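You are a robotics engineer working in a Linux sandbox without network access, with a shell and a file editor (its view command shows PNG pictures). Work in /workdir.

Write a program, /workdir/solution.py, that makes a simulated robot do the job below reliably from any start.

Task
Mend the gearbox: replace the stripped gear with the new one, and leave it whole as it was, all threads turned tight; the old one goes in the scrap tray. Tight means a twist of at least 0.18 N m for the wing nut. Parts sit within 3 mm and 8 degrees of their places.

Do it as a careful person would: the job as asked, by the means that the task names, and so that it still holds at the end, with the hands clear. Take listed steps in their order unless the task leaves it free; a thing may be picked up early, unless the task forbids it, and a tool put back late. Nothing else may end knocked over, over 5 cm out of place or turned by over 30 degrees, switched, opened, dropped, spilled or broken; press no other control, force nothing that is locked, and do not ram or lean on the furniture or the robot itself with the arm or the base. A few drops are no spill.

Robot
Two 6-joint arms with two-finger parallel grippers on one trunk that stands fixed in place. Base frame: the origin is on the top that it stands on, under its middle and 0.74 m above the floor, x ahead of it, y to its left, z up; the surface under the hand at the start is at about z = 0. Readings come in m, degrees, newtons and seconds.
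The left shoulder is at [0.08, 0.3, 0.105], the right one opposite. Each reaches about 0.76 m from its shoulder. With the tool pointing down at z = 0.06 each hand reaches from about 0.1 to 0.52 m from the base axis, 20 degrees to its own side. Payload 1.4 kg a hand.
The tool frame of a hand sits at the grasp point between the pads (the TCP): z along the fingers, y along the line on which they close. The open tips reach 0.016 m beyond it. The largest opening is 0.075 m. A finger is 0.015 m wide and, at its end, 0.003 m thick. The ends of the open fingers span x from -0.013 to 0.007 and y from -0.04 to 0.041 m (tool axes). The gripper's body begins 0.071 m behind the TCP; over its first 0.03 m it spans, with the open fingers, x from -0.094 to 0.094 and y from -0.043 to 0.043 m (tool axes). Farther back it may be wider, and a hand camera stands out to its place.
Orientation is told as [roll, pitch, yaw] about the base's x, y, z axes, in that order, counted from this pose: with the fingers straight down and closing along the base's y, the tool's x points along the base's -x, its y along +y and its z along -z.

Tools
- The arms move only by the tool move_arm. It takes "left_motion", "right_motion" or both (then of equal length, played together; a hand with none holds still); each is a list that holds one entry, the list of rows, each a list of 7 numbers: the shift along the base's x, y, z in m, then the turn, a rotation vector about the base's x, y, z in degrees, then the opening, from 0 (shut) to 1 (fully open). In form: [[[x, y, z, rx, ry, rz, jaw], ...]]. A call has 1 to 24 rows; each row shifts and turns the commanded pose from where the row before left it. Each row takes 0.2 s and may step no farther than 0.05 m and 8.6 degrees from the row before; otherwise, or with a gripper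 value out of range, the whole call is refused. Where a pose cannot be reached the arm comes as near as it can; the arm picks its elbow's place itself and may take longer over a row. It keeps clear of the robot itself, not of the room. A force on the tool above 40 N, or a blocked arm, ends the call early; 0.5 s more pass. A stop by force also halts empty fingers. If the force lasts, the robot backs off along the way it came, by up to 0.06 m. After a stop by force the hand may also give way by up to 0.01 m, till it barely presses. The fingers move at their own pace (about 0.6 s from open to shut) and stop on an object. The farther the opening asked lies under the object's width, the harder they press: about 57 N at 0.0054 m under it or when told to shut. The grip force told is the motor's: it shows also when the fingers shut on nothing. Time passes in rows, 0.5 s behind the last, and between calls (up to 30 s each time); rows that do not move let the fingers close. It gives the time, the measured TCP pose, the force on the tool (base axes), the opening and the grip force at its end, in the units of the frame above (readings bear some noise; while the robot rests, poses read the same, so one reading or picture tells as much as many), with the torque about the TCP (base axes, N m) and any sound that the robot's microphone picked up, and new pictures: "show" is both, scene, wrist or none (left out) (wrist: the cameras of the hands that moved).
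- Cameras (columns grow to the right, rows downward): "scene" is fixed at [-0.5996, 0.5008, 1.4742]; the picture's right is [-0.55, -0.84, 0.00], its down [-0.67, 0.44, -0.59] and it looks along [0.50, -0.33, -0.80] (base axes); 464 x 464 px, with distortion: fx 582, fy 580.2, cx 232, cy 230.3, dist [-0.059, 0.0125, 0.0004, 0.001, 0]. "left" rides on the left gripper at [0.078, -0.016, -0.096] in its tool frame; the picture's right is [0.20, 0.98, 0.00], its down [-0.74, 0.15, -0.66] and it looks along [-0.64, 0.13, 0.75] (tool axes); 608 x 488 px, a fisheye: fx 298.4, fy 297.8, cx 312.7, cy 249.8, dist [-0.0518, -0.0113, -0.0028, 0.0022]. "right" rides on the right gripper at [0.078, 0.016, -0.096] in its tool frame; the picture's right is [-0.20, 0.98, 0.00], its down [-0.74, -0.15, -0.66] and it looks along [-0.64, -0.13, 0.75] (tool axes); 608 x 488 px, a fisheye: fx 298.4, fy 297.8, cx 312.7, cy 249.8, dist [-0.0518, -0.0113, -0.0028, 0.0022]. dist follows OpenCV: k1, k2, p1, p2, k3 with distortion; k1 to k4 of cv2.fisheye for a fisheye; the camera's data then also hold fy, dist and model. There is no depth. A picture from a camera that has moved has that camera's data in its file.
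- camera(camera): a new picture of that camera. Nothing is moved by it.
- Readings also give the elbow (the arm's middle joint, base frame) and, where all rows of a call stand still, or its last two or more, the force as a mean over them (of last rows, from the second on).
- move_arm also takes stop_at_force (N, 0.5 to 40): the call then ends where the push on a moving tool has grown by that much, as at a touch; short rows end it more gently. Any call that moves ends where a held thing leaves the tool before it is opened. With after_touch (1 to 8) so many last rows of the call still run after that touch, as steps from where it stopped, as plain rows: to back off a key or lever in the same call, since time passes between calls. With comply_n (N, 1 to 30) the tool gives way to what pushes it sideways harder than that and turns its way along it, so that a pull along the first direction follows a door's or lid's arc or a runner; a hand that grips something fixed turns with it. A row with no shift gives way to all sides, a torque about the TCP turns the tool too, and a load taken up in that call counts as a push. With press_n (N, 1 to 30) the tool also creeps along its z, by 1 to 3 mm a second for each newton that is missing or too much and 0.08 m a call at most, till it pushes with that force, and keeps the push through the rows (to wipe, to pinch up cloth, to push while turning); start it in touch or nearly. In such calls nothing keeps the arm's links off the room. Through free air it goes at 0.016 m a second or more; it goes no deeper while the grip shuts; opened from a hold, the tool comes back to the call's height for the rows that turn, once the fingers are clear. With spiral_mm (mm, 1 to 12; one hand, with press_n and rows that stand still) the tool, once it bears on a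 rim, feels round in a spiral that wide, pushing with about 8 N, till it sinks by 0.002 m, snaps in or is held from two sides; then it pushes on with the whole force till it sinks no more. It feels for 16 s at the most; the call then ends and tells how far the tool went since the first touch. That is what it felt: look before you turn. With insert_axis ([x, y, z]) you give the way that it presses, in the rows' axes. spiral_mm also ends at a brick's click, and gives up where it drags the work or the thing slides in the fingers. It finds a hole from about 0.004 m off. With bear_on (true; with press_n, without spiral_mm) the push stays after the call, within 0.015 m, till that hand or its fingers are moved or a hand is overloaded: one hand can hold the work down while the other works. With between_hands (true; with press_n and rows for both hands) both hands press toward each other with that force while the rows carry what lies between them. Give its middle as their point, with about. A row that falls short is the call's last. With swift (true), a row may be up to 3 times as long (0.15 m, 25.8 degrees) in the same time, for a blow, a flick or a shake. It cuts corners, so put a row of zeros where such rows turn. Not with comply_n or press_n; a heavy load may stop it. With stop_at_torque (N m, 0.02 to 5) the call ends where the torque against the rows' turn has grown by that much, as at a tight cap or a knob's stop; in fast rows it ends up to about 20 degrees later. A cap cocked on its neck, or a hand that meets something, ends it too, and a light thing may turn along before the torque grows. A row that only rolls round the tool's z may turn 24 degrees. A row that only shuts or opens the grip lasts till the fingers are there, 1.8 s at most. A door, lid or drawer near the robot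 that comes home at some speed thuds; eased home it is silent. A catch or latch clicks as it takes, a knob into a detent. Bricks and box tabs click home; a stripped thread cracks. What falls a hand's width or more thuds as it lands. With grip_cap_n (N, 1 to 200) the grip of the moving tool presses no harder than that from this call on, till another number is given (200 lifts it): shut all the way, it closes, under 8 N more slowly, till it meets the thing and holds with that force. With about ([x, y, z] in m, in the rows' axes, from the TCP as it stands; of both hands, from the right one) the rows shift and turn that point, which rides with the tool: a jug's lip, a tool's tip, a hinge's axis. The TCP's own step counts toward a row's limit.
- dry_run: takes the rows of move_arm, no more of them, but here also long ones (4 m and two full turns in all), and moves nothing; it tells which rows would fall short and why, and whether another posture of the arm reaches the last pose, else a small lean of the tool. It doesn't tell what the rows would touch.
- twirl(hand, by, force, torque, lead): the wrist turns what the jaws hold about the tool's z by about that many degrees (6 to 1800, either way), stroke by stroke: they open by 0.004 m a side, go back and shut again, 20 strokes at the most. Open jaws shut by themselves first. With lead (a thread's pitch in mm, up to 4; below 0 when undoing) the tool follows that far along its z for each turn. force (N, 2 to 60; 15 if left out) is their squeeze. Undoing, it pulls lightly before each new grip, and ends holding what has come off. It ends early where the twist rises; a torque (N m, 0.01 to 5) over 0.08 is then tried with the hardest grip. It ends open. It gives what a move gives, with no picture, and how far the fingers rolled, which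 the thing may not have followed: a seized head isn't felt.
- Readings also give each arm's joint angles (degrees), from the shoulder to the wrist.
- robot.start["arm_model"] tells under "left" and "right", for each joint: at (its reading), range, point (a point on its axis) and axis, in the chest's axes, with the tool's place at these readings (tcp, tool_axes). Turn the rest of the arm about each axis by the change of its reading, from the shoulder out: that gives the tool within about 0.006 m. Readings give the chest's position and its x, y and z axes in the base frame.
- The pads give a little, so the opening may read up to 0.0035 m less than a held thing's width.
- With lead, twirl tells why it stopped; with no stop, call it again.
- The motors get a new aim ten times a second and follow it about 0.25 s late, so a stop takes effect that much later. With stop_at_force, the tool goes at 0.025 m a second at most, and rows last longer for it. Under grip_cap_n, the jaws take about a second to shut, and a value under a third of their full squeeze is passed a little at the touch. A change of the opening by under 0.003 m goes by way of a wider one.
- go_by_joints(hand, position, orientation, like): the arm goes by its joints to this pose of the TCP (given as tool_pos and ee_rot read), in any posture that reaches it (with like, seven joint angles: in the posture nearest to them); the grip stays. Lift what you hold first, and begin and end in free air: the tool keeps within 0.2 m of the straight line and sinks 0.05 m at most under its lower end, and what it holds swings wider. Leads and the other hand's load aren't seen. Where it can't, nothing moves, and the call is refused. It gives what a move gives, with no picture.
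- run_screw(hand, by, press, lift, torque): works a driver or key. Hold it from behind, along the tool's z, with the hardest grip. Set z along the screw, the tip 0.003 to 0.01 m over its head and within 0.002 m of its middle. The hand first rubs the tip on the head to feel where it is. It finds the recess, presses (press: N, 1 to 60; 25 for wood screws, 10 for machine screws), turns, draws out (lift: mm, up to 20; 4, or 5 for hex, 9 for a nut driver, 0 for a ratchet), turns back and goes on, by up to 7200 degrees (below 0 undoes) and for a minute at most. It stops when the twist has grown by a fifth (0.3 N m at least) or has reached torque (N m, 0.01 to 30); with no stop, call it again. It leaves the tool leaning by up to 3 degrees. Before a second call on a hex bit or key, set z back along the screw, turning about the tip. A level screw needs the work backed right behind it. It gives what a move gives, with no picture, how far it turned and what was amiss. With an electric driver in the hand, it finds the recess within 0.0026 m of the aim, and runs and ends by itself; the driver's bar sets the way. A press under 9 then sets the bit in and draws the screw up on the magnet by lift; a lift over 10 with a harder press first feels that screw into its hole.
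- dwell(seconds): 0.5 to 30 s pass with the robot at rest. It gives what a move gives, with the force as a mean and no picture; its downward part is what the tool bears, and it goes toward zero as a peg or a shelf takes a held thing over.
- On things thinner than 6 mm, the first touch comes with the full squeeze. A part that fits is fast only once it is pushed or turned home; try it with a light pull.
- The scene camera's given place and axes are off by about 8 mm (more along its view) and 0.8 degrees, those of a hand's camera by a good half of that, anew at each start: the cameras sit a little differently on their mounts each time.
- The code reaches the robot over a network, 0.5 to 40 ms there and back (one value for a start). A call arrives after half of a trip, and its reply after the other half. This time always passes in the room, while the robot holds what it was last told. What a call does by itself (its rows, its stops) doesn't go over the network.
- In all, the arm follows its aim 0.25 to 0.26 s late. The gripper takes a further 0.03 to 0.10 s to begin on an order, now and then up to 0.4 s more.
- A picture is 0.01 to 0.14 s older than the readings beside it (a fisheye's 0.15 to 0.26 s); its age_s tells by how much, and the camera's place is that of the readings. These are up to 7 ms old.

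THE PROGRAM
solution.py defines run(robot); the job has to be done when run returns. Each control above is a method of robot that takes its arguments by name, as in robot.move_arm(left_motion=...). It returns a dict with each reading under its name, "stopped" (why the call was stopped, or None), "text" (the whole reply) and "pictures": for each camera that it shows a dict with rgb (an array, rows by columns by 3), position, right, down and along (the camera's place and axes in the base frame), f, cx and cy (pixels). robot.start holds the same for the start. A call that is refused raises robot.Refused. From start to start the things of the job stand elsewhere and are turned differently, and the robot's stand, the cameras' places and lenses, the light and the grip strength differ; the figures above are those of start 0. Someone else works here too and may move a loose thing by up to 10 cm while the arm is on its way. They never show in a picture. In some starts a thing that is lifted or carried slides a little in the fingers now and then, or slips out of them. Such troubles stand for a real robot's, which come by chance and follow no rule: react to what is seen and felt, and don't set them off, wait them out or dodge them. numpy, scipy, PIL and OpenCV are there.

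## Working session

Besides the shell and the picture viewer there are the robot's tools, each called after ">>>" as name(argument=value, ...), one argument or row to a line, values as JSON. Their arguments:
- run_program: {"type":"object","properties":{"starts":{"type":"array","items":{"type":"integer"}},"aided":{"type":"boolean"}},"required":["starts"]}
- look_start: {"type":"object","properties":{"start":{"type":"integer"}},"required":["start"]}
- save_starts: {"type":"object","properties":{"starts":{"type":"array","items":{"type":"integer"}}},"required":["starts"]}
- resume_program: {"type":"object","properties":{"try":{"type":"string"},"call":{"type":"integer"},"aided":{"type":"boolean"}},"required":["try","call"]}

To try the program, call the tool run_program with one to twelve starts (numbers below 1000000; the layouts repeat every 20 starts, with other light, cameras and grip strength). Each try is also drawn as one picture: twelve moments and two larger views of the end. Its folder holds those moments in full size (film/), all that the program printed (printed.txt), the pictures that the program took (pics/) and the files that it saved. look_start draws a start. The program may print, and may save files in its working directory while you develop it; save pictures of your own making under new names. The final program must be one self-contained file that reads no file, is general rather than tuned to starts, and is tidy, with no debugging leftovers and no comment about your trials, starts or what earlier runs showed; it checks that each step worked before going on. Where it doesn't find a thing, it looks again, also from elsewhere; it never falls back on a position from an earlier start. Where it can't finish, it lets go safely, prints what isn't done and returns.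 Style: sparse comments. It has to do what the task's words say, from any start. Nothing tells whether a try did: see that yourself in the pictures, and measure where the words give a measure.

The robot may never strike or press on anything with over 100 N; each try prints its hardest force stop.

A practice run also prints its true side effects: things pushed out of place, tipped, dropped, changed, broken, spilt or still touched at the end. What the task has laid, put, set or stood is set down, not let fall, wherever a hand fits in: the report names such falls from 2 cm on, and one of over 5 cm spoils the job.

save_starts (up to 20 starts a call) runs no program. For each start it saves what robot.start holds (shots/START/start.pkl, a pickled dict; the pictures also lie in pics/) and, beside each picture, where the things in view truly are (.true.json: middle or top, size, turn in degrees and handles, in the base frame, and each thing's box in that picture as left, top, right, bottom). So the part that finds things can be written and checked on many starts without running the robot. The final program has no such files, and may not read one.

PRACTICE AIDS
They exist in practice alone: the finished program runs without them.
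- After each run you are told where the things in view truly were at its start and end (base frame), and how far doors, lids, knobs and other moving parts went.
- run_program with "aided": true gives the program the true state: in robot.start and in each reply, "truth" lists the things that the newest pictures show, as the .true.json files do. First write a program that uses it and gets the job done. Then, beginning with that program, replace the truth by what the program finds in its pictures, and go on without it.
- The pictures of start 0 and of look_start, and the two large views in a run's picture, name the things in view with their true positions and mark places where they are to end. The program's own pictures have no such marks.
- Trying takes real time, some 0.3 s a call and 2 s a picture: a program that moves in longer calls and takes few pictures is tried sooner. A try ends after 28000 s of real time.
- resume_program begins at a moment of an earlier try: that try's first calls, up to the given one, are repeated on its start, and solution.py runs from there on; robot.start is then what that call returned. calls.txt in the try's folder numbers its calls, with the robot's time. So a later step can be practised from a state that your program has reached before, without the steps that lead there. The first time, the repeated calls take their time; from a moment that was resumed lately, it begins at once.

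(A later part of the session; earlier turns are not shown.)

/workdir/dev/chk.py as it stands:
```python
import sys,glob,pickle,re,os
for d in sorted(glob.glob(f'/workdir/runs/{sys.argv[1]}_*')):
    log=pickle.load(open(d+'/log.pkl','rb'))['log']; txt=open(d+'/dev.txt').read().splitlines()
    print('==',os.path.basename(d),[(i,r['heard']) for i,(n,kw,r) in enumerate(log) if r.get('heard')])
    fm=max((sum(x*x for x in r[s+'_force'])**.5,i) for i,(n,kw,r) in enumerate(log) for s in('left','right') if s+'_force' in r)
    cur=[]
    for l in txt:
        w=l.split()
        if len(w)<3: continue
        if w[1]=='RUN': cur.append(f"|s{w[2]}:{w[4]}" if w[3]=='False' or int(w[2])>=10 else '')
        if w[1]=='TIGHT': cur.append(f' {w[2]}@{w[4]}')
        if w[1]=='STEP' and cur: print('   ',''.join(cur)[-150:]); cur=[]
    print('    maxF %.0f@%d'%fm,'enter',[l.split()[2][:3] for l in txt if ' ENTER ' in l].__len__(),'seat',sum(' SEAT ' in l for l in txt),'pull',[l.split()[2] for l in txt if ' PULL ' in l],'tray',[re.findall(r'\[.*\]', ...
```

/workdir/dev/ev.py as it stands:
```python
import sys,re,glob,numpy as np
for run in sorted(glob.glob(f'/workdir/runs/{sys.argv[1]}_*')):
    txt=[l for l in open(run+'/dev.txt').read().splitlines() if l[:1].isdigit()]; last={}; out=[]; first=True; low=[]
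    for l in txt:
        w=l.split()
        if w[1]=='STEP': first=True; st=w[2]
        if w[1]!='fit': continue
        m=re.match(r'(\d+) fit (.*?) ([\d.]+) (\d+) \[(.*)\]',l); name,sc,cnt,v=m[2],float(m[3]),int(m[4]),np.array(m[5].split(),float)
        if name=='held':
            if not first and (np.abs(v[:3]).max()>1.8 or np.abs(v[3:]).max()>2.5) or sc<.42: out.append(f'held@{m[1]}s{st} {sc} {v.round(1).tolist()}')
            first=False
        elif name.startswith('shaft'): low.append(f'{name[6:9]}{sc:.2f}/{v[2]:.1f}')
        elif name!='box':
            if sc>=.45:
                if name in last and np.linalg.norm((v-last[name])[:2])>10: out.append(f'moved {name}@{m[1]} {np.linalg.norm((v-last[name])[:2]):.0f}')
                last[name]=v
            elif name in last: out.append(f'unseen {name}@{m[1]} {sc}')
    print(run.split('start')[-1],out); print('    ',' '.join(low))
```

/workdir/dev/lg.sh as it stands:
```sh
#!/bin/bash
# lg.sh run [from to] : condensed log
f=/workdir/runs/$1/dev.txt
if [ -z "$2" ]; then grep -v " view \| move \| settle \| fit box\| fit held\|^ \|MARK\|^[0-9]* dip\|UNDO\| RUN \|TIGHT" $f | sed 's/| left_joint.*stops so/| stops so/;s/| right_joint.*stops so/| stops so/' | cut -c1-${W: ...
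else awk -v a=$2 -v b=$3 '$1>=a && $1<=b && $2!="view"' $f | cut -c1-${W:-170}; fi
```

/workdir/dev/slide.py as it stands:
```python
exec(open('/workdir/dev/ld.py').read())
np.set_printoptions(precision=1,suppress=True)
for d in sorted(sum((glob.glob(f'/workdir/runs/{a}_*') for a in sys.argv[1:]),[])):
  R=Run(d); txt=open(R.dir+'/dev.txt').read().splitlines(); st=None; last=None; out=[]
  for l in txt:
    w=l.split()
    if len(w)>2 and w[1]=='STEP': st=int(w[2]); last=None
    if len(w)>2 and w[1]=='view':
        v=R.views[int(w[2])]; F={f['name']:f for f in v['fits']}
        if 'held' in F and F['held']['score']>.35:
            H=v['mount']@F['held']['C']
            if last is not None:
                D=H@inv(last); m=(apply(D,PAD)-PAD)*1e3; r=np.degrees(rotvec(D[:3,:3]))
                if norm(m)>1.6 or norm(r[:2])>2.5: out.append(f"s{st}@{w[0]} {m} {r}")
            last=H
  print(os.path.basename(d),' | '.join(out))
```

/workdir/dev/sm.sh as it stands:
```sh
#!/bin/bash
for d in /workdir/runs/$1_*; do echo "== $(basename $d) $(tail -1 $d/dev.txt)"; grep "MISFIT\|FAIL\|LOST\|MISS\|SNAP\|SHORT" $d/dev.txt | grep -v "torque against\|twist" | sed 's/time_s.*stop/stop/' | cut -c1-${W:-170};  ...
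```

```bash
cd /workdir; dev/sm.sh 027 | grep -v "torque grew"; python dev/chk.py 027 | cut -c1-230; python dev/slide.py 027; python dev/ev.py 027 | sed "s/'unseen tray@3[0-9] [0-9.]*',* *//g" | cut -c1-250
```

```text
== 027_start100 553 real 1792 sim 1007.9
545 SNAP [-0.7 -0.9 92.6 -0.1  0.  -2.1] [1.5, -3.5, 1.0] []
== 027_start101 549 real 1816 sim 1006.0
541 SNAP [-0.4 -0.4 92.3  0.   0.1 -0.8] [-1.9, -1.9, -3.2] []
== 027_start102 550 real 1723 sim 1000.2
542 SNAP [-0.5 -0.8 91.7  0.   0.1  0.1] [-3.3, 2.6, -7.2] []
== 027_start103 537 real 1714 sim 993.7
529 SNAP [-0.3 -0.8 92.6  0.3 -0.2  0.4] [1.4, -1.2, 0.7] []
== 027_start104 658 real 2155 sim 1144.5
650 SNAP [-1.   0.6 91.5 -0.2  0.2 -0.1] [1.8, 3.2, -2.4] []
== 027_start105 589 real 1861 sim 1083.7
214 SHORT stopped in row 17 (left hand): the held thing left the tool; the commanded pose is now the measured one
214 LOST bearing [0.0579 0.4069 0.0721] -0.323, 0.368]
581 SNAP [-0.5 -0.5 91.4  1.9  2.   0.1] [1.6, -5.4, -0.3] []
== 027_start106 633 real 1943 sim 1125.8
264 SHORT stopped in row 8 (left hand): the held thing left the tool; the commanded pose is now the measured one
264 LOST new gear [0.037  0.1694 0.1457] 0181, -0.296, 0.362]
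625 SNAP [-0.8 -0.2 92.3  1.5  1.6  0. ] [-2.7, 2.5, -5.6] []
== 027_start107 576 real 1852 sim 1054.9
245 LOST stripped gear [0.0019 0.001  0.1189] 1
568 SNAP [-0.5 -0.8 92.8 -0.3 -0.  -0.6] [-3.5, 3.7, -5.4] []
== 027_start108 566 real 1735 sim 1001.7
558 SNAP [-0.6  0.1 92.2 -0.  -0.   0.6] [-6.5, 2.9, -4.8] []
== 027_start109 598 real 1806 sim 1034.6
214 LOST bearing [-0.0007  0.001   0.111 ] _grasp_force: 0.1
304 SHORT stopped in row 7 (left hand): the held thing left the tool; the commanded pose is now the measured one
304 LOST bearing [-0.2827  0.4891  0.0506] ow: [0.0479, -0.3029, 0.3671]
590 SNAP [-0.7 -0.4 92.4 -0.   0.2 -0.4] [-3.3, 0.7, -8.0] []
== 027_start110 588 real 1891 sim 1052.5
247 SHORT stopped in row 16 (right hand): the held thing left the tool; the commanded pose is now the measured one
247 LOST stripped gear [ 0.0017 -0.0042  0.1837] [0.1401, -0.2231, 0.353]
580 SNAP [-1.   0.2 92.5 -1.8  2.1 -0.4] [-4.7, -2.3, -7.8] []
== 027_start111 574 real 1806 sim 1048.1
566 SNAP [-0.7 -0.6 92.4  0.  -0.2 -1.1] [-4.8, -5.1, -7.5] []
== 027_start100 [(43, 'pop'), (543, 'snap')]
    |s10:0.06|s11:-0.1 0.15@66 0.2@62 0.22@58 0.27@55 0.31@51 0.4@48
    |s10:-0.21 0.17@-22 0.18@-26 0.26@-29 0.29@-33 0.33@-37 0.37@-40 0.47@-44
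    maxF 15@543 enter 4 seat 4 pull ['13.8', '14.2', '0.8', '0.7'] tray ['[ 0.011 -0.321]', '[ 0.0119 -0.3224]']
== 027_start101 [(42, 'pop'), (539, 'snap')]
    |s10:-0.16 0.15@-17 0.2@-21 0.23@-24 0.29@-28 0.34@-31 0.38@-35
    |s10:-0.2 0.18@-32 0.24@-35 0.3@-39 0.34@-43 0.36@-47 0.42@-50
    maxF 17@539 enter 4 seat 4 pull ['14.7', '14.6', '0.8', '1.0'] tray ['[ 0.0093 -0.3218]', '[ 0.0111 -0.3221]']
== 027_start102 [(42, 'pop'), (540, 'snap')]
    |s10:-0.14 0.13@-14 0.11@-18 0.18@-21 0.21@-25 0.23@-29 0.31@-33 0.39@-36
    |s10:-0.16 0.2@-38 0.26@-42 0.32@-46 0.3@-49 0.44@-53
    maxF 18@435 enter 4 seat 4 pull ['12.6', '16.1', '1.2', '1.0'] tray ['[ 0.0107 -0.3216]', '[ 0.0166 -0.3221]']
== 027_start103 [(40, 'pop'), (527, 'snap')]
    |s10:-0.14 0.12@-21 0.18@-24 0.22@-28 0.26@-32 0.28@-36 0.36@-39 0.4@-43
    |s10:-0.21 0.19@-39 0.28@-43 0.28@-47 0.4@-51
    maxF 17@527 enter 4 seat 4 pull ['11.4', '12.9', '0.9', '1.0'] tray ['[ 0.0093 -0.3216]', '[ 0.0073 -0.322 ]']
== 027_start104 [(44, 'pop'), (648, 'snap')]
    |s10:0.07|s11:-0.13 0.14@80 0.18@77 0.21@73 0.23@69 0.3@66 0.33@62 0.39@58
    8 0.01@-72 0.02@-76 0.03@-80 0.0@-84 -0.03@-88 -0.01@-92 0.03@-96 0.02@-100|s10:-0.13 0.07@5 0.08@1 0.18@-2 0.19@-6 0.24@-9 0.32@-13 0.34@-17 0.41@-21
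    maxF 16@488 enter 6 seat 4 pull ['15.9', '12.4', '0.9', '0.9'] tray ['[ 0.0096 -0.3213]', '[ 0.0103 -0.3211]']
== 027_start105 [(42, 'pop'), (214, 'thud'), (577, 'snap')]
    |s10:-0.14 0.09@-16 0.13@-19 0.23@-23 0.22@-27 0.3@-31 0.35@-34 0.37@-38 0.5@-41
    |s10:-0.26 0.21@-35 0.31@-39 0.31@-43 0.4@-46
    maxF 20@375 enter 4 seat 4 pull ['14.1', '13.4', '0.6', '1.0'] tray ['[ 0.0109 -0.3202]', '[ 0.0146 -0.3216]']
== 027_start106 [(44, 'pop'), (623, 'snap')]
    |s10:0.06|s11:-0.17 0.12@33 0.15@30 0.12@26 0.08@22 0.13@18 0.24@14 0.25@11 0.34@7 0.38@3 0.44@-1
    |s0:-0.11 -0.04@-84 -0.03@-88 -0.01@-91 -0.04@-96 0.01@-100|s10:-0.15 0.15@-33 0.15@-37 0.17@-41 0.27@-44 0.33@-48 0.36@-52 0.41@-55
    maxF 20@499 enter 4 seat 4 pull ['17.8', '15.5', '7.3', '7.3', '0.7', '0.3'] tray ['[ 0.0084 -0.3209]', '[ 0.0127 -0.3219]']
== 027_start107 [(45, 'pop'), (566, 'snap')]
    |s10:0.09|s11:-0.21 0.11@68 0.21@64 0.16@61 0.28@57 0.31@53 0.38@50 0.39@46
    |s10:-0.2 0.17@-16 0.24@-19 0.26@-23 0.34@-27 0.36@-30 0.41@-34
    maxF 28@245 enter 4 seat 4 pull ['9.7', '18.6', '0.8', '0.7'] tray ['[ 0.0099 -0.3204]', '[ 0.013  -0.3215]']
== 027_start108 [(42, 'pop'), (556, 'snap')]
    |s10:-0.17 0.11@-24 0.11@-28 0.19@-31 0.2@-35 0.26@-39 0.31@-43 0.35@-46 0.41@-50
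    |s10:-0.16 0.12@-47 0.17@-51 0.24@-54 0.29@-58 0.32@-62 0.38@-66 0.37@-69 0.33@-74 0.24@-78 0.19@-83 0.15@-87 0.33@-90 0.44@-93
    maxF 16@435 enter 4 seat 4 pull ['14.2', '6.2', '0.7', '0.8'] tray ['[ 0.0095 -0.3211]', '[ 0.0116 -0.3222]']
== 027_start109 [(43, 'pop'), (588, 'snap')]
    |s10:-0.14 0.09@-5 0.17@-8 0.15@-12 0.22@-16 0.29@-20 0.3@-23 0.4@-27
    |s10:-0.17 0.19@-27 0.23@-31 0.25@-35 0.28@-38 0.36@-42 0.42@-46
    maxF 22@214 enter 4 seat 4 pull ['15.4', '16.2', '0.7', '1.2'] tray ['[ 0.0099 -0.3186]', '[ 0.0116 -0.3209]']
== 027_start110 [(44, 'pop'), (576, 'snap')]
    |s10:-0.24 0.16@-84 0.2@-88 0.24@-91 0.32@-95 0.38@-99
    |s10:-0.2 0.15@-5 0.23@-9 0.26@-13 0.3@-16 0.36@-20 0.42@-23
    maxF 17@476 enter 4 seat 4 pull ['14.2', '15.8', '0.9', '0.8'] tray ['[ 0.0144 -0.3196]', '[ 0.0118 -0.3203]']
== 027_start111 [(45, 'pop'), (564, 'snap')]
     0.01@-89 0.05@-93 0.0@-97 0.02@-101|s10:0.08|s11:-0.11 0.12@76 0.2@73 0.26@68 0.34@65 0.32@61 0.4@58
    |s10:-0.26 0.17@-10 0.26@-13 0.26@-17 0.35@-21 0.39@-24
    maxF 18@564 enter 5 seat 4 pull ['15.9', '12.3', '1.1', '0.6'] tray ['[ 0.0114 -0.3218]', '[ 0.0112 -0.3214]']
027_start100 
027_start101 
027_start102 
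027_start103 s5@230 [ 0.   0.1 -0.3] [-0.   2.7  0.1]
027_start104 s0@48 [-0.8 -0.2  1. ] [-0.4  3.4  0. ] | s6@296 [-0.8 -0.   1.1] [ 0.3 15.2  1.2]
027_start105 s0@47 [ 0.2  0.  -0.2] [-0.3 -3.9 -0. ] | s7@312 [-0.3 -0.1  3.1] [0.  1.1 0. ] | s11@566 [-0.5 -0.   0.6] [ 0.5  3.8 -0. ] | s11@578 [ 0.2 -0.  -0.5] [-0.1  2.6 -0. ]
027_start106 s3@205 [-1.6  0.1  1.3] [-0.2  0.9 -0.2] | s6@282 [-2.9 -0.  -0.9] [-1.4 -1.1  1.3] | s8@355 [1.7 0.1 1.5] [-0.  -0.8 -1.3] | s11@610 [ 0.2 -0.1 -0.3] [ 0.3  3.8 -0. ]
027_start107 s0@49 [-0.2  0.   0. ] [ 0.3  3.5 -0. ] | s5@255 [-2.   0.1 -0.9] [-0.6  0.3  0.9] | s7@318 [0.2 0.  2.9] [-0.1 -2.4 -0. ] | s8@348 [ 2.4 -0.1  3.3] [-0.2 -1.6 -2.2]
027_start108 
027_start109 s4@230 [-2.2 -0.2 -0.4] [0.  0.3 0. ] | s6@269 [1.7 0.  2. ] [ 0.4  0.3 -0.9] | s7@319 [ 1.8 -0.1  0.2] [-0.1  0.8  0.4]
027_start110 s5@256 [-0.4  0.2  0.1] [-11.8   0.1 -57. ] | s11@565 [-0.4 -0.1  0.1] [-0.3  3.1  0. ]
027_start111 s0@49 [-0.5 -0.1  0.6] [-0.5  3.8  0. ]
100 ['unseen new gear@247 0.04', 'moved new gear@247 100']
     new0.80/1.6 bea0.82/0.5 cov0.63/-0.6 sec0.38/0.4 fir0.64/-0.3 cap0.90/-0.4
101 []
     new0.80/1.1 bea0.84/0.6 cov0.59/-0.7 sec0.63/0.1 fir0.58/-0.1 cap0.88/-0.4
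102 []
     new0.71/1.3 bea0.77/0.2 cov0.60/0.4 sec0.68/0.1 fir0.64/-0.5 cap0.66/-0.6
103 ['held@230s5 0.68 [1.7, 2.1, 0.2, -2.1, 1.7, -0.1]']
     new0.68/1.0 bea0.82/0.1 cov0.58/-0.3 sec0.61/0.4 fir0.63/0.2 cap0.88/0.0
104 ['held@48s0 0.9 [4.2, 3.5, -1.1, -2.2, 2.6, 0.0]', 'moved new gear@285 144', 'unseen first wing nut@481 0.03', 'unseen first wing nut@483 0.03', 'moved first wing nut@483 58']
     new0.68/0.6 bea0.79/0.3 cov0.59/-0.7 sec0.33/-0.0 fir0.68/-0.1 cap0.85/-0.6
105 ['held@47s0 0.91 [-3.9, 3.8, 0.1, -2.7, -2.9, 0.0]', 'moved bearing@237 340', 'held@312s7 0.81 [1.4, -1.2, -3.1, 0.8, 0.8, -0.0]', 'unseen first wing nut@464 0.44', 'held@566s11 0.88 [4.5, -3.3, -0.8, 2.3, 3.0, -0.0]', 'held@578s11 0.86 [2.6, -1.
     new0.75/1.9 bea0.76/0.4 cov0.64/0.3 sec0.60/0.8 fir0.55/-0.2 cap0.84/-0.0
106 ['held@205s3 0.59 [2.9, -0.3, -0.9, 0.3, 0.9, 0.3]', 'unseen new gear@267 0.06', 'moved new gear@267 12', 'unseen new gear@270 0.04', 'unseen new gear@272 0.04', 'moved new gear@272 85', 'held@355s8 0.57 [-2.4, -0.0, -1.8, 0.0, -0.8, 1.3]', 'held
     new0.70/0.7 bea0.78/-0.2 cov0.56/-0.1 sec0.66/-0.8 fir0.51/-0.7 cap0.86/0.1
107 ['held@49s0 0.9 [3.2, -3.7, -0.1, 2.6, 2.3, -0.0]', 'held@230s4 0.87 [1.7, -3.4, -0.2, 2.2, 1.0, -0.0]', 'held@318s7 0.81 [-2.0, 2.4, -3.0, -1.8, -1.5, -0.0]', 'held@348s8 0.54 [-3.4, -0.4, -3.8, 0.2, -1.6, 2.3]']
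     str0.73/0.4 new0.68/0.3 bea0.80/0.1 cov0.55/-0.2 sec0.40/0.1 fir0.60/-0.4 cap0.89/-0.1
108 ['unseen cap@534 0.02', 'moved cap@534 51']
     new0.70/1.0 bea0.85/0.6 cov0.55/-0.1 sec0.70/-0.1 fir0.64/-0.6 cap0.91/-0.2
109 ['held@230s4 0.83 [2.1, -1.5, 0.5, 0.2, 0.2, -0.0]', 'held@269s6 0.46 [-1.3, 0.0, -2.2, -0.7, -0.0, 0.9]', 'held@279s6 0.56 [-2.2, -0.7, -0.3, 0.6, -2.1, 1.6]', 'moved first wing nut@479 134']
     bea0.89/-0.3 new0.74/1.5 bea0.79/0.2 cov0.59/-0.7 sec0.71/0.1 fir0.62/0.1 cap0.89/-0.4
110 ['held@565s11 0.81 [3.6, 2.8, -0.2, -1.9, 2.5, 0.0]', 'held@577s11 0.83 [2.2, 1.6, 0.3, -1.4, 1.9, -0.0]']
     str0.66/-0.2 new0.82/-0.1 bea0.78/-0.3 cov0.64/0.2 sec0.57/-0.5 fir0.71/-0.2 cap0.67/-0.3
111 ['held@49s0 0.87 [4.4, 3.6, -0.8, -2.4, 3.0, 0.0]', 'unseen cover@331 0.16', 'moved cover@331 91']
     new0.64/0.3 bea0.81/-0.0 cov0.61/-0.4 sec0.35/-0.4 fir0.53/-0.8 cap0.76/-0.1
```

```bash
cd /workdir; for a in "105 208 240" "106 256 285" "107 238 258" "109 208 232" "109 296 322" "110 240 258"; do set -- $a; echo "=== $1"; dev/lg.sh 027_start$1 $2 $3 | grep -v "settle\|fit box" | cut -c1-135; done
```

```text
=== 105
210 fit held 0.84 111 [-0.7   1.1  -0.8  -0.69 -0.64  0.  ]
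211 move 9 [ 0.   -0.1  -0.09 -0.08 -0.06 -0.43] [ 0.6 -0.3  0.8 -0.2 -0.2 -0.5] [-2.8, 3.1, -3.1] 
212 fit held 0.85 150 [ 0.87 -0.23 -0.32  0.24  0.47 -0.  ]
214 SHORT time_s: 374.1 | left_tool_pos: [0.3198, 0.5002, 0.0702] | left_ee_rot: [0.1, 2.3, 42.5] | left_force: [3.1, -0.4, -0.3] | lef
214 LOST bearing [0.0579 0.4069 0.0721] -0.323, 0.368]
214 MARK lost
216 move 4 [-0.33  0.53  0.13 -0.87  0.04 -0.46] [ 0.8  4.9 -4.4  0.2 -0.2 -0.1] [-1.7, -2.1, -1.8] 
217 fit bearing 0.06 199 [ 69.36 421.81   0.25   0.     0.01  -0.  ]
217 fit bearing 0.11 184 [-21.79 352.92   0.21  -0.02   0.02   0.  ]
218 move 4 [ 0.16  0.54  0.6  -0.82  0.09 -0.1 ] [ 2.1  0.6 -5.7 -0.1  0.3 -0.3] [2.9, 1.7, 2.2] 
219 fit bearing 0.04 201 [ 71.81 417.75   0.08   0.     0.01   0.  ]
219 fit bearing 0.81 201 [ 98.21 277.48  -0.1    0.08   0.07   0.  ]
221 move 7 [-0.18  0.15  0.62 -0.58  0.34  0.02] [-1.4  2.2 -3.7  0.3  0.3  0.3] [0.0, 0.0, 1.7] 
222 fit bearing 0.88 198 [ 97.   277.71   1.     0.14   0.02  -0.  ]
223 move 4 [ 0.1   0.44 -0.28  0.12 -0.2  -0.1 ] [ 0.8 -1.2 -1.3 -0.3  0.2 -0.3] [0.1, 0.3, 1.5] 
224 move 4 [ 0.13  1.08  0.63 -1.29 -0.1  -0.1 ] [ 0.6 -1.2 -9.1 -0.2  0.3 -0.3] [2.9, 0.8, 11.5] 
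225 TOUCH -3.4 [1.8, 0.8, 2.6]
226 fit bearing 0.83 198 [ 96.9  279.13  -2.66   0.25  -0.1   -0.  ]
228 fit held 0.85 151 [-0.69  1.05 -0.19 -0.66 -0.66  0.  ]
229 move 4 [-0.04 -0.68 -0.22  0.19  0.02 -0.11] [ 0.8  0.7  4.7  0.2 -0.7 -0.1] [0.3, -0.7, -2.9] 
231 move 18 [ 0.57  0.65 -1.42  0.99 -0.29 -0.02] [ 6.5  0.5  2.1 -0.4 -0.2 -0.9] [0.0, 1.0, 1.8] 
232 fit held 0.9 150 [ 0.14  0.36  0.33 -0.14  0.08  0.  ]
233 move 6 [ 0.62  0.86  0.73 -1.49 -0.24 -0.01] [ 6.7 -0.4 -9.1 -0.1 -0.3 -0.9] [-0.7, 0.2, 7.2] 
236 move 5 [ 0.08 -0.79 -0.31 -0.11 -0.01 -0.05] [ 1.3  2.3  6.   1.2 -0.3 -0.2] [0.1, -0.8, -3.2] 
237 fit bearing 0.83 198 [-119.15  541.79    3.75    0.18    0.05   -0.  ]
237 MARK s5
237 STEP 5 scrap the stripped gear 406.2
239 move 22 [-0.96  1.14 -2.23  1.52  0.28 -0.28] [11.  -4.3  1.3 -0.7 -0.1 -1.2] [-3.2, -6.7, -4.4] 
=== 106
256 move 4 [ 0.38 -0.49 -0.48  0.22  0.08  0.12] [ 2.3 -2.   3.8 -0.  -0.8 -0.4] [1.4, 1.2, 2.4] 
257 fit new gear 0.58 320 [  6.48 281.01   2.11   0.41   0.3   24.22]
262 fit held 0.6 283 [ 0.85 -0.82  0.47  0.66  0.64 -0.06]
263 move 4 [ 0.08  0.28 -0.41 -0.27  0.02 -0.04] [ 3.3 -0.7  0.8 -0.  -0.4 -0.2] [-1.0, 0.5, -7.7] 
264 SHORT time_s: 441.3 | left_tool_pos: [0.2985, 0.1706, 0.142] | left_ee_rot: [0.2, -7.5, -42.9] | left_force: [2.3, 0.1, -0.2] | lef
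264 LOST new gear [0.037  0.1694 0.1457] 0181, -0.296, 0.362]
264 MARK lost
266 move 4 [ 0.14  0.95 -1.52  2.24 -0.45  1.4 ] [-4.6 -1.7  3.2  0.4  1.9  1.5] [-3.2, 3.1, -2.0] 
267 fit new gear 0.06 396 [ 32.04 167.34   0.33  -0.02  -0.01  45.02]
267 fit new gear 0.66 396 [  7.55 268.66   1.56  -0.27   0.19  19.7 ]
269 move 6 [ 0.7   1.44 -0.63  1.46  0.72  1.22] [-4.9 -1.  -2.2  1.1  2.4  0.6] [3.5, -2.1, 2.1] 
270 fit new gear 0.04 378 [ 16.98 281.01   1.16   0.02  -0.01  44.89]
271 move 6 [-0.78 -0.26 -0.3   1.18 -0.99  0.14] [-3.9  1.   3.1 -1.   0.8  1.2] [-3.1, -0.1, -2.6] 
272 fit new gear 0.04 396 [  0.17 278.02  -0.51  -0.07   0.03  45.01]
272 fit new gear 0.6 395 [-52.5  328.38   3.25  -0.05  -0.07  21.22]
274 move 6 [ 1.68  0.36  0.76 -0.17  1.31  1.34] [-3.2 -2.7 -4.2  1.2  1.4 -0.5] [3.0, 0.4, 2.3] 
275 fit new gear 0.65 379 [-51.71 328.55   2.75   0.41   0.29  21.34]
276 move 5 [ 1.39 -0.8   0.05 -0.17  0.94  0.97] [ 1.5 -2.   1.9  1.1 -0.7 -0.6] [0.2, 1.3, 2.3] 
277 fit new gear 0.6 324 [-51.89 329.06   2.59   0.4    0.3   21.14]
282 fit held 0.63 275 [-0.71 -1.56  0.04  1.36 -0.79 -0.37]
283 move 4 [-0.07  0.32 -0.11 -0.58  0.03  0.1 ] [ 2.9  0.7 -0.4  0.1 -0.4  0.2] [0.1, 0.0, -7.9] 
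284 move 15 [-1.83  2.15 -3.49  1.55 -1.06 -1.21] [14.2  1.1  2.  -0.2  1.   0.9] [-3.6, 6.0, -8.5] 
285 fit held 0.62 274 [-0.84 -0.4  -0.17  0.35 -0.89  0.12]
=== 107
238 move 8 [ 0.35 -0.01 -0.31 -0.53  0.21 -0.19] [ 0.8  4.5  1.4  0.5 -0.8  0.7] [0.4, 1.6, 5.6] 
244 fit held 0.7 236 [-0.54  0.31  0.47 -0.05 -0.86  0.38]
245 LOST stripped gear [0.0019 0.001  0.1189] 1
245 MARK lost
247 move 3 [-0.   -0.1  -0.01  0.36  0.21  0.07] [-0.5 -1.7  0.7 -0.4 -0.  -0.1] [4.8, 4.3, 2.4] 
248 fit shaft stripped gear 0.73 111 [-0.18  0.01  0.36 -0.05 -0.07 -0.12]
249 move 3 [ 0.08 -0.16 -0.31  0.25 -0.11 -0.01] [-1.   0.5  2.5  0.3 -0.1  0.1] [0.4, 0.4, -2.2] 
251 move 7 [ 0.05  0.14 -0.56  0.31 -0.01 -0.11] [ 0.5  1.2  1.6  0.1 -0.1  0.2] [-0.5, 0.2, 1.5] 
255 fit held 0.67 231 [ 0.22  0.08  0.1   0.22 -0.1  -0.12]
256 move 13 [ 0.01  0.47  0.62 -0.77  0.01 -0.03] [ 1.5  1.8 -6.  -0.3  0.2  0. ] [-4.7, -6.9, -10.2] 
257 fit held 0.71 278 [ 0.69  0.52  0.06 -0.54  0.62  0.01]
258 move 14 [ 0.14  0.36  0.64 -0.69 -0.33 -0.21] [ 0.5  1.7 -4.5  0.3  0.3  0.5] [3.6, 0.1, -2.0] 
=== 109
208 move 6 [-0.22 -0.08  0.1   0.62 -0.05 -0.14] [-1.5  3.4  0.5  0.3  0.6  0.2] [1.1, 0.2, 2.5] 
213 fit held 0.92 116 [-0.39  0.44 -0.28 -0.24 -0.3  -0.  ]
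214 LOST bearing [-0.0007  0.001   0.111 ] _grasp_force: 0.1
214 MARK lost
216 move 3 [-0.02  0.23  0.52 -0.23 -0.38 -0.1 ] [-1.1 -0.4 -3.8 -0.   0.7 -0.2] [3.6, -2.7, 2.6] 
217 fit shaft bearing 0.89 164 [-0.04 -0.01 -0.32 -0.02 -0.09  0.  ]
218 move 3 [ 0.03 -0.6   0.52 -0.39  0.06  0.09] [-0.6  0.2  1.5 -0.2 -0.5  0.1] [-5.3, 3.1, -2.6] 
220 move 6 [-0.17  0.02 -0.67  0.56 -0.05 -0.01] [ 1.4  0.7  2.9 -0.1 -0.1  0.2] [4.7, -3.6, 2.0] 
224 fit held 0.91 115 [-0.3   0.27 -0.06 -0.29 -0.48 -0.  ]
225 move 9 [-0.05  0.54 -1.32  0.64 -0.13 -0.04] [ 1.7 -1.3  2.1 -0.2  0.   0. ] [-5.3, 3.8, -3.8] 
226 fit held 0.89 152 [ 0.38 -0.19 -0.36  0.12  0.08  0.  ]
229 move 25 [ 0.96 -0.31  0.41  0.19 -0.28  0.96] [ 8.6 -3.1  0.2 -0.3 -0.3 -0.3] [0.3, -1.2, 1.6] 
230 fit held 0.83 144 [ 2.12 -1.46  0.51  0.17  0.23 -0.  ]
231 move 7 [ 0.96  0.54  1.07 -1.5  -0.26  0.82] [ 8.6 -1.1 -7.3 -0.1 -0.3 -0.5] [-1.7, 1.7, 8.2] 
=== 109
296 move 4 [-0.11 -0.6   0.17 -0.37 -0.03  0.1 ] [-0.6  1.5  2.1  0.9 -0.1  0.3] [-0.5, -0.6, 4.3] 
297 move 3 [ 0.07  0.61  1.21 -2.28  0.12  0.23] [ 0.5  1.4 -8.8  0.5  0.1  0.2] [0.3, 4.3, 14.1] 
298 TOUCH -4.1 [0.5, -1.0, 1.0]
299 fit bearing 0.81 198 [-285.08  489.42   -2.07    0.02   -0.08   -0.  ]
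303 fit held 0.9 147 [-0.38  0.43 -0.07 -0.34 -0.43  0.  ]
304 SHORT time_s: 476.0 | left_tool_pos: [0.0529, 0.5977, 0.0556] | left_ee_rot: [4.6, -5.0, 77.5] | left_force: [-0.8, 0.0, -1.1] | le
304 LOST bearing [-0.2827  0.4891  0.0506] ow: [0.0479, -0.3029, 0.3671]
304 MARK lost
306 move 4 [-0.19 -0.75  0.85 -0.39  0.32 -0.36] [-2.8 -2.1  0.3  0.4  0.3 -0.1] [-0.5, -4.6, -2.2] 
307 fit bearing 0.85 198 [-275.86  491.76   -0.37   -0.03   -0.03    0.  ]
309 move 4 [-0.28 -0.    0.09  0.3  -0.06 -0.03] [-2.  -1.7 -0.2 -0.4 -0.   0.4] [-0.4, 4.2, 0.4] 
310 fit bearing 0.86 198 [-275.26  492.7     0.48    0.02   -0.      0.  ]
311 move 4 [-0.1   0.02  0.05 -0.07 -0.14  0.15] [-0.2 -0.  -0.4 -0.  -0.2  0.3] [-0.3, 0.2, 2.0] 
312 move 3 [ 0.11  1.12  0.75 -1.36  0.21  0.15] [ 0.4 -0.6 -9.1 -0.6  0.3  0. ] [0.2, 2.7, 13.5] 
313 TOUCH -3.2 [-0.4, 1.0, 1.8]
314 fit bearing 0.79 198 [-277.27  492.41   -2.15    0.15   -0.05    0.  ]
319 fit held 0.88 151 [-0.62  0.27  0.06 -0.21 -0.44 -0.  ]
320 move 4 [-0.1  -0.28 -0.47  0.31  0.02 -0.09] [-0.8  1.6  3.4  0.5 -0.   0. ] [-0.8, 0.4, -3.0] 
322 move 26 [-0.23  0.44 -1.33  0.56  0.07 -0.42] [ 3.5  0.7  2.7 -0.1 -0.3 -0.1] [-6.1, 4.2, -3.5] 
=== 110
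240 move 7 [ 0.27 -0.08 -0.09  0.01  0.02 -0.12] [-1.1  1.8  0.9  0.1 -0.1  0.5] [-0.4, 1.5, 1.9] 
246 fit held 0.63 235 [-0.04  1.2   0.04 -1.17  0.09  0.4 ]
247 SHORT time_s: 422.5 | right_tool_pos: [0.3175, -0.0578, 0.1819] | right_ee_rot: [-0.9, -10.6, 46.9] | right_force: [-0.1, -0.6, -0.
247 LOST stripped gear [ 0.0017 -0.0042  0.1837] [0.1401, -0.2231, 0.353]
247 MARK lost
249 move 3 [ 0.34  0.1  -0.5   0.31 -0.1  -0.06] [-1.8  2.5  1.6  0.1  0.   0.5] [1.4, -0.6, 1.3] 
250 fit shaft stripped gear 0.66 111 [ 0.87 -0.08 -0.22  0.19  0.38 60.17]
251 move 3 [-0.07 -0.19  0.32 -0.08 -0.08  0.06] [-0.5 -0.9 -0.2  0.   0.1 -0.1] [1.5, 0.0, -1.5] 
253 move 8 [ 0.02  0.27 -0.04 -0.07 -0.07 -0.05] [-0.   0.5 -1.5 -0.1  0.2  0.1] [0.6, 0.5, 2.1] 
256 fit held 0.63 233 [ 0.72 -0.33  0.37  0.27  0.39 -0.18]
257 move 13 [ 0.01  0.2   0.24 -0.47 -0.1   0.07] [ 0.8  1.4 -2.3  0.1  0.1 -0.1] [-4.6, -3.6, -8.1] 
258 fit held 0.69 281 [ 1.15 -0.58 -0.09  0.59  1.03 -0.18]
```

>>> run_program(
  starts=[112,113,114,115,116,117,118,119,120,121,122,123],
)

```text
start 112: the program ran to its end; ended at 1000 s after 540 calls; force stops 0; side effects: none; picture: runs/028_start112/film.png
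truly, at the start (base frame, m): new gear middle [0.376, 0.345, 0.018], turned 30.0 degrees; gearbox cover middle [0.31, 0.1, 0.072], turned -90.0 degrees; wing nut middle [0.31, 0.173, 0.073], turned -90.0 degrees; wing nut middle [0.31, 0.027, 0.073], turned -90.0 degrees; spline cap middle [0.31, 0.1, 0.108], turned -90.0 degrees; scrap tray top [0.32, -0.22, 0.004], turned -90.0 degrees; scrap tray middle [0.32, -0.22, 0.015], turned -90.0 degrees; parts bin middle [0.665, -0.43, 0.063], turned -88.0 degrees; leaflet middle [0.563, -0.007, 0.133], turned -96.0 degrees
truly, at the end (base frame, m): gearbox cover middle [0.311, 0.1, 0.072], turned -90.0 degrees; wing nut middle [0.31, 0.173, 0.073], turned -88.0 degrees; wing nut middle [0.31, 0.027, 0.073], turned 90.0 degrees; spline cap middle [0.31, 0.1, 0.108], turned -89.0 degrees; stripped gear middle [0.324, -0.217, 0.022], turned -128.0 degrees; scrap tray top [0.32, -0.22, 0.004], turned -90.0 degrees; scrap tray middle [0.32, -0.22, 0.015], turned -90.0 degrees; parts bin middle [0.665, -0.43, 0.063], turned -88.0 degrees
DONE

start 113: the program ran to its end; ended at 1011 s after 548 calls; force stops 0; side effects: none; picture: runs/028_start113/film.png
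truly, at the start (base frame, m): new gear middle [0.364, 0.242, 0.018], turned -126.0 degrees; gearbox cover middle [0.31, 0.0, 0.072], turned -90.0 degrees; wing nut middle [0.31, 0.073, 0.073], turned -90.0 degrees; wing nut middle [0.31, -0.073, 0.073], turned -90.0 degrees; spline cap middle [0.31, 0.0, 0.108], turned -90.0 degrees; scrap tray top [0.32, -0.32, 0.004], turned -90.0 degrees; scrap tray middle [0.32, -0.32, 0.015], turned -90.0 degrees; leaflet middle [0.61, -0.101, 0.133], turned -83.0 degrees; parts bin middle [0.665, -0.53, 0.063], turned -88.0 degrees
truly, at the end (base frame, m): gearbox cover middle [0.31, 0.001, 0.072], turned -90.0 degrees; wing nut middle [0.31, 0.073, 0.073], turned -85.0 degrees; wing nut middle [0.31, -0.073, 0.073], turned -97.0 degrees; spline cap middle [0.31, 0.0, 0.108], turned -92.0 degrees; stripped gear middle [0.32, -0.318, 0.022], turned -142.0 degrees; scrap tray top [0.32, -0.32, 0.004], turned -90.0 degrees; scrap tray middle [0.32, -0.32, 0.015], turned -90.0 degrees
DONE

start 114: the program ran to its end; ended at 1027 s after 566 calls; force stops 0; side effects: none; picture: runs/028_start114/film.png
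truly, at the start (base frame, m): new gear middle [0.271, 0.335, 0.018], turned -62.0 degrees; gearbox cover middle [0.26, 0.1, 0.072], turned -90.0 degrees; wing nut middle [0.26, 0.173, 0.073], turned -90.0 degrees; wing nut middle [0.26, 0.027, 0.073], turned -90.0 degrees; spline cap middle [0.26, 0.1, 0.108], turned -90.0 degrees; scrap tray top [0.27, -0.22, 0.004], turned -90.0 degrees; scrap tray middle [0.27, -0.22, 0.015], turned -90.0 degrees; parts bin middle [0.615, -0.43, 0.063], turned -88.0 degrees; leaflet middle [0.598, 0.065, 0.133], turned -81.0 degrees
truly, at the end (base frame, m): gearbox cover middle [0.261, 0.1, 0.072], turned -90.0 degrees; wing nut middle [0.26, 0.173, 0.073], turned -76.0 degrees; wing nut middle [0.26, 0.027, 0.073], turned -95.0 degrees; spline cap middle [0.26, 0.1, 0.108], turned -89.0 degrees; stripped gear middle [0.271, -0.219, 0.022], turned -130.0 degrees; scrap tray top [0.27, -0.22, 0.004], turned -90.0 degrees; scrap tray middle [0.27, -0.22, 0.015], turned -90.0 degrees; parts bin middle [0.615, -0.43, 0.063], turned -88.0 degrees
DONE

start 115: the program ran to its end; ended at 580 s after 366 calls; force stops 0; side effects: none; picture: runs/028_start115/film.png
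truly, at the start (base frame, m): new gear middle [0.287, 0.319, 0.018], turned 177.0 degrees; gearbox cover middle [0.36, 0.1, 0.072], turned -90.0 degrees; wing nut middle [0.36, 0.173, 0.073], turned -90.0 degrees; wing nut middle [0.36, 0.027, 0.073], turned -90.0 degrees; spline cap middle [0.36, 0.1, 0.108], turned -90.0 degrees; scrap tray top [0.37, -0.22, 0.004], turned -90.0 degrees; scrap tray middle [0.37, -0.22, 0.015], turned -90.0 degrees; parts bin middle [0.715, -0.43, 0.063], turned -88.0 degrees; leaflet middle [0.684, 0.042, 0.133], turned -78.0 degrees
truly, at the end (base frame, m): gearbox cover middle [0.362, 0.099, 0.09], turned -91.0 degrees; wing nut middle [0.223, 0.13, 0.01], turned 103.0 degrees; wing nut middle [0.354, 0.419, 0.01], turned -148.0 degrees; spline cap middle [0.211, 0.042, 0.016], turned -116.0 degrees; stripped gear middle [0.377, -0.218, 0.022], turned -127.0 degrees; scrap tray top [0.37, -0.22, 0.004], turned -90.0 degrees; scrap tray middle [0.37, -0.22, 0.015], turned -90.0 degrees; parts bin middle [0.715, -0.43, 0.063], turned -88.0 degrees
FAIL the left hand cannot reach [0.    0.    0.099]

start 116: the program ran to its end; ended at 1013 s after 549 calls; force stops 0; side effects: none; picture: runs/028_start116/film.png
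truly, at the start (base frame, m): new gear middle [0.369, 0.275, 0.018], turned -149.0 degrees; gearbox cover middle [0.31, 0.05, 0.072], turned -90.0 degrees; wing nut middle [0.31, 0.123, 0.073], turned -90.0 degrees; wing nut middle [0.31, -0.023, 0.073], turned -90.0 degrees; spline cap middle [0.31, 0.05, 0.108], turned -90.0 degrees; scrap tray top [0.32, -0.27, 0.004], turned -90.0 degrees; scrap tray middle [0.32, -0.27, 0.015], turned -90.0 degrees; leaflet middle [0.604, 0.031, 0.133], turned -92.0 degrees; parts bin middle [0.665, -0.48, 0.063], turned -88.0 degrees
truly, at the end (base frame, m): gearbox cover middle [0.31, 0.051, 0.072], turned -89.0 degrees; wing nut middle [0.31, 0.123, 0.073], turned -88.0 degrees; wing nut middle [0.31, -0.023, 0.073], turned -89.0 degrees; spline cap middle [0.31, 0.05, 0.108], turned -90.0 degrees; stripped gear middle [0.322, -0.268, 0.022], turned -137.0 degrees; scrap tray top [0.32, -0.27, 0.004], turned -90.0 degrees; scrap tray middle [0.32, -0.27, 0.015], turned -90.0 degrees; parts bin middle [0.665, -0.48, 0.063], turned -88.0 degrees
DONE

start 117: the program ran to its end; ended at 1215 s after 663 calls; force stops 0; side effects: none; picture: runs/028_start117/film.png
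truly, at the start (base frame, m): new gear middle [0.279, 0.184, 0.018], turned -111.0 degrees; gearbox cover middle [0.26, 0.0, 0.072], turned -90.0 degrees; wing nut middle [0.26, 0.073, 0.073], turned -90.0 degrees; wing nut middle [0.26, -0.073, 0.073], turned -90.0 degrees; spline cap middle [0.26, 0.0, 0.108], turned -90.0 degrees; scrap tray top [0.27, -0.32, 0.004], turned -90.0 degrees; scrap tray middle [0.27, -0.32, 0.015], turned -90.0 degrees; leaflet middle [0.565, 0.012, 0.133], turned -94.0 degrees; parts bin middle [0.615, -0.53, 0.063], turned -88.0 degrees
truly, at the end (base frame, m): gearbox cover middle [0.261, 0.001, 0.072], turned -90.0 degrees; wing nut middle [0.26, 0.073, 0.073], turned -103.0 degrees; wing nut middle [0.26, -0.073, 0.073], turned -89.0 degrees; spline cap middle [0.26, 0.0, 0.108], turned -90.0 degrees; stripped gear middle [0.269, -0.318, 0.022], turned -152.0 degrees; scrap tray top [0.27, -0.32, 0.004], turned -90.0 degrees; scrap tray middle [0.27, -0.32, 0.015], turned -90.0 degrees; parts bin middle [0.615, -0.53, 0.063], turned -88.0 degrees
DONE

start 118: the program ran to its end; ended at 996 s after 549 calls; force stops 0; side effects: none; picture: runs/028_start118/film.png
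truly, at the start (base frame, m): new gear middle [0.231, 0.348, 0.018], turned 31.0 degrees; gearbox cover middle [0.26, 0.1, 0.072], turned -90.0 degrees; wing nut middle [0.26, 0.173, 0.073], turned -90.0 degrees; wing nut middle [0.26, 0.027, 0.073], turned -90.0 degrees; spline cap middle [0.26, 0.1, 0.108], turned -90.0 degrees; scrap tray top [0.27, -0.22, 0.004], turned -90.0 degrees; scrap tray middle [0.27, -0.22, 0.015], turned -90.0 degrees; parts bin middle [0.615, -0.43, 0.063], turned -88.0 degrees; leaflet middle [0.557, 0.041, 0.133], turned -87.0 degrees
truly, at the end (base frame, m): gearbox cover middle [0.261, 0.101, 0.072], turned -90.0 degrees; wing nut middle [0.26, 0.173, 0.073], turned -89.0 degrees; wing nut middle [0.26, 0.027, 0.073], turned -91.0 degrees; spline cap middle [0.26, 0.1, 0.108], turned -90.0 degrees; stripped gear middle [0.275, -0.218, 0.022], turned -132.0 degrees; scrap tray top [0.27, -0.22, 0.004], turned -90.0 degrees; scrap tray middle [0.27, -0.22, 0.015], turned -90.0 degrees; parts bin middle [0.615, -0.43, 0.063], turned -88.0 degrees
DONE

start 119: the program ran to its end; ended at 1010 s after 557 calls; force stops 0; side effects: none; picture: runs/028_start119/film.png
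truly, at the start (base frame, m): new gear middle [0.245, 0.218, 0.018], turned 155.0 degrees; gearbox cover middle [0.31, 0.05, 0.072], turned -90.0 degrees; wing nut middle [0.31, 0.123, 0.073], turned -90.0 degrees; wing nut middle [0.31, -0.023, 0.073], turned -90.0 degrees; spline cap middle [0.31, 0.05, 0.108], turned -90.0 degrees; scrap tray top [0.32, -0.27, 0.004], turned -90.0 degrees; scrap tray middle [0.32, -0.27, 0.015], turned -90.0 degrees; leaflet middle [0.635, -0.076, 0.133], turned -82.0 degrees; parts bin middle [0.665, -0.48, 0.063], turned -88.0 degrees
truly, at the end (base frame, m): gearbox cover middle [0.311, 0.051, 0.072], turned -90.0 degrees; wing nut middle [0.31, 0.123, 0.073], turned -98.0 degrees; wing nut middle [0.31, -0.023, 0.073], turned -88.0 degrees; spline cap middle [0.31, 0.05, 0.108], turned -90.0 degrees; stripped gear middle [0.322, -0.269, 0.022], turned -136.0 degrees; scrap tray top [0.32, -0.27, 0.004], turned -90.0 degrees; scrap tray middle [0.32, -0.27, 0.015], turned -90.0 degrees; parts bin middle [0.665, -0.48, 0.063], turned -88.0 degrees
DONE

start 120: the program ran to its end; ended at 993 s after 552 calls; force stops 0; side effects: none; picture: runs/028_start120/film.png
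truly, at the start (base frame, m): new gear middle [0.27, 0.321, 0.018], turned 151.0 degrees; gearbox cover middle [0.31, 0.05, 0.072], turned -90.0 degrees; wing nut middle [0.31, 0.123, 0.073], turned -90.0 degrees; wing nut middle [0.31, -0.023, 0.073], turned -90.0 degrees; spline cap middle [0.31, 0.05, 0.108], turned -90.0 degrees; scrap tray top [0.32, -0.27, 0.004], turned -90.0 degrees; scrap tray middle [0.32, -0.27, 0.015], turned -90.0 degrees; leaflet middle [0.599, 0.079, 0.133], turned -70.0 degrees; parts bin middle [0.665, -0.48, 0.063], turned -88.0 degrees
truly, at the end (base frame, m): gearbox cover middle [0.311, 0.05, 0.072], turned -90.0 degrees; wing nut middle [0.31, 0.123, 0.073], turned -91.0 degrees; wing nut middle [0.31, -0.023, 0.073], turned -93.0 degrees; spline cap middle [0.31, 0.05, 0.108], turned -88.0 degrees; stripped gear middle [0.322, -0.268, 0.022], turned -136.0 degrees; scrap tray top [0.32, -0.27, 0.004], turned -90.0 degrees; scrap tray middle [0.32, -0.27, 0.015], turned -90.0 degrees; parts bin middle [0.665, -0.48, 0.063], turned -88.0 degrees; leaflet middle [0.599, 0.079, 0.133], turned -70.0 degrees
DONE

start 121: the program ran to its end; ended at 984 s after 543 calls; force stops 0; side effects: none; picture: runs/028_start121/film.png
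truly, at the start (base frame, m): new gear middle [0.367, 0.334, 0.018], turned 166.0 degrees; gearbox cover middle [0.31, 0.1, 0.072], turned -90.0 degrees; wing nut middle [0.31, 0.173, 0.073], turned -90.0 degrees; wing nut middle [0.31, 0.027, 0.073], turned -90.0 degrees; spline cap middle [0.31, 0.1, 0.108], turned -90.0 degrees; scrap tray top [0.32, -0.22, 0.004], turned -90.0 degrees; scrap tray middle [0.32, -0.22, 0.015], turned -90.0 degrees; leaflet middle [0.651, 0.2, 0.133], turned -82.0 degrees; parts bin middle [0.665, -0.43, 0.063], turned -88.0 degrees
truly, at the end (base frame, m): gearbox cover middle [0.311, 0.1, 0.072], turned -90.0 degrees; wing nut middle [0.31, 0.173, 0.073], turned -86.0 degrees; wing nut middle [0.31, 0.027, 0.073], turned 84.0 degrees; spline cap middle [0.31, 0.1, 0.108], turned -86.0 degrees; stripped gear middle [0.326, -0.218, 0.022], turned -132.0 degrees; scrap tray top [0.32, -0.22, 0.004], turned -90.0 degrees; scrap tray middle [0.32, -0.22, 0.015], turned -90.0 degrees; parts bin middle [0.665, -0.43, 0.063], turned -88.0 degrees; leaflet middle [0.651, 0.2, 0.133], turned -82.0 degrees
DONE

start 122: the program ran to its end; ended at 1025 s after 562 calls; force stops 0; side effects: none; picture: runs/028_start122/film.png
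truly, at the start (base frame, m): new gear middle [0.371, 0.293, 0.018], turned 7.0 degrees; gearbox cover middle [0.31, 0.1, 0.072], turned -90.0 degrees; wing nut middle [0.31, 0.173, 0.073], turned -90.0 degrees; wing nut middle [0.31, 0.027, 0.073], turned -90.0 degrees; spline cap middle [0.31, 0.1, 0.108], turned -90.0 degrees; scrap tray top [0.32, -0.22, 0.004], turned -90.0 degrees; scrap tray middle [0.32, -0.22, 0.015], turned -90.0 degrees; parts bin middle [0.665, -0.43, 0.063], turned -88.0 degrees; leaflet middle [0.617, 0.052, 0.133], turned -98.0 degrees
truly, at the end (base frame, m): gearbox cover middle [0.311, 0.1, 0.072], turned -90.0 degrees; wing nut middle [0.31, 0.173, 0.073], turned -89.0 degrees; wing nut middle [0.31, 0.027, 0.073], turned 90.0 degrees; spline cap middle [0.31, 0.1, 0.108], turned -88.0 degrees; stripped gear middle [0.326, -0.219, 0.022], turned -130.0 degrees; scrap tray top [0.32, -0.22, 0.004], turned -90.0 degrees; scrap tray middle [0.32, -0.22, 0.015], turned -90.0 degrees; parts bin middle [0.665, -0.43, 0.063], turned -88.0 degrees
DONE

start 123: the program ran to its end; ended at 1000 s after 549 calls; force stops 0; side effects: none; picture: runs/028_start123/film.png
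truly, at the start (base frame, m): new gear middle [0.197, 0.381, 0.018], turned 158.0 degrees; gearbox cover middle [0.36, 0.1, 0.072], turned -90.0 degrees; wing nut middle [0.36, 0.173, 0.073], turned -90.0 degrees; wing nut middle [0.36, 0.027, 0.073], turned -90.0 degrees; spline cap middle [0.36, 0.1, 0.108], turned -90.0 degrees; scrap tray top [0.37, -0.22, 0.004], turned -90.0 degrees; scrap tray middle [0.37, -0.22, 0.015], turned -90.0 degrees; parts bin middle [0.715, -0.43, 0.063], turned -88.0 degrees; leaflet middle [0.668, -0.025, 0.133], turned -94.0 degrees
truly, at the end (base frame, m): gearbox cover middle [0.361, 0.101, 0.072], turned -90.0 degrees; wing nut middle [0.36, 0.173, 0.073], turned -91.0 degrees; wing nut middle [0.36, 0.027, 0.073], turned -91.0 degrees; spline cap middle [0.36, 0.1, 0.108], turned -90.0 degrees; stripped gear middle [0.377, -0.218, 0.022], turned -127.0 degrees; scrap tray top [0.37, -0.22, 0.004], turned -90.0 degrees; scrap tray middle [0.37, -0.22, 0.015], turned -90.0 degrees
DONE
```

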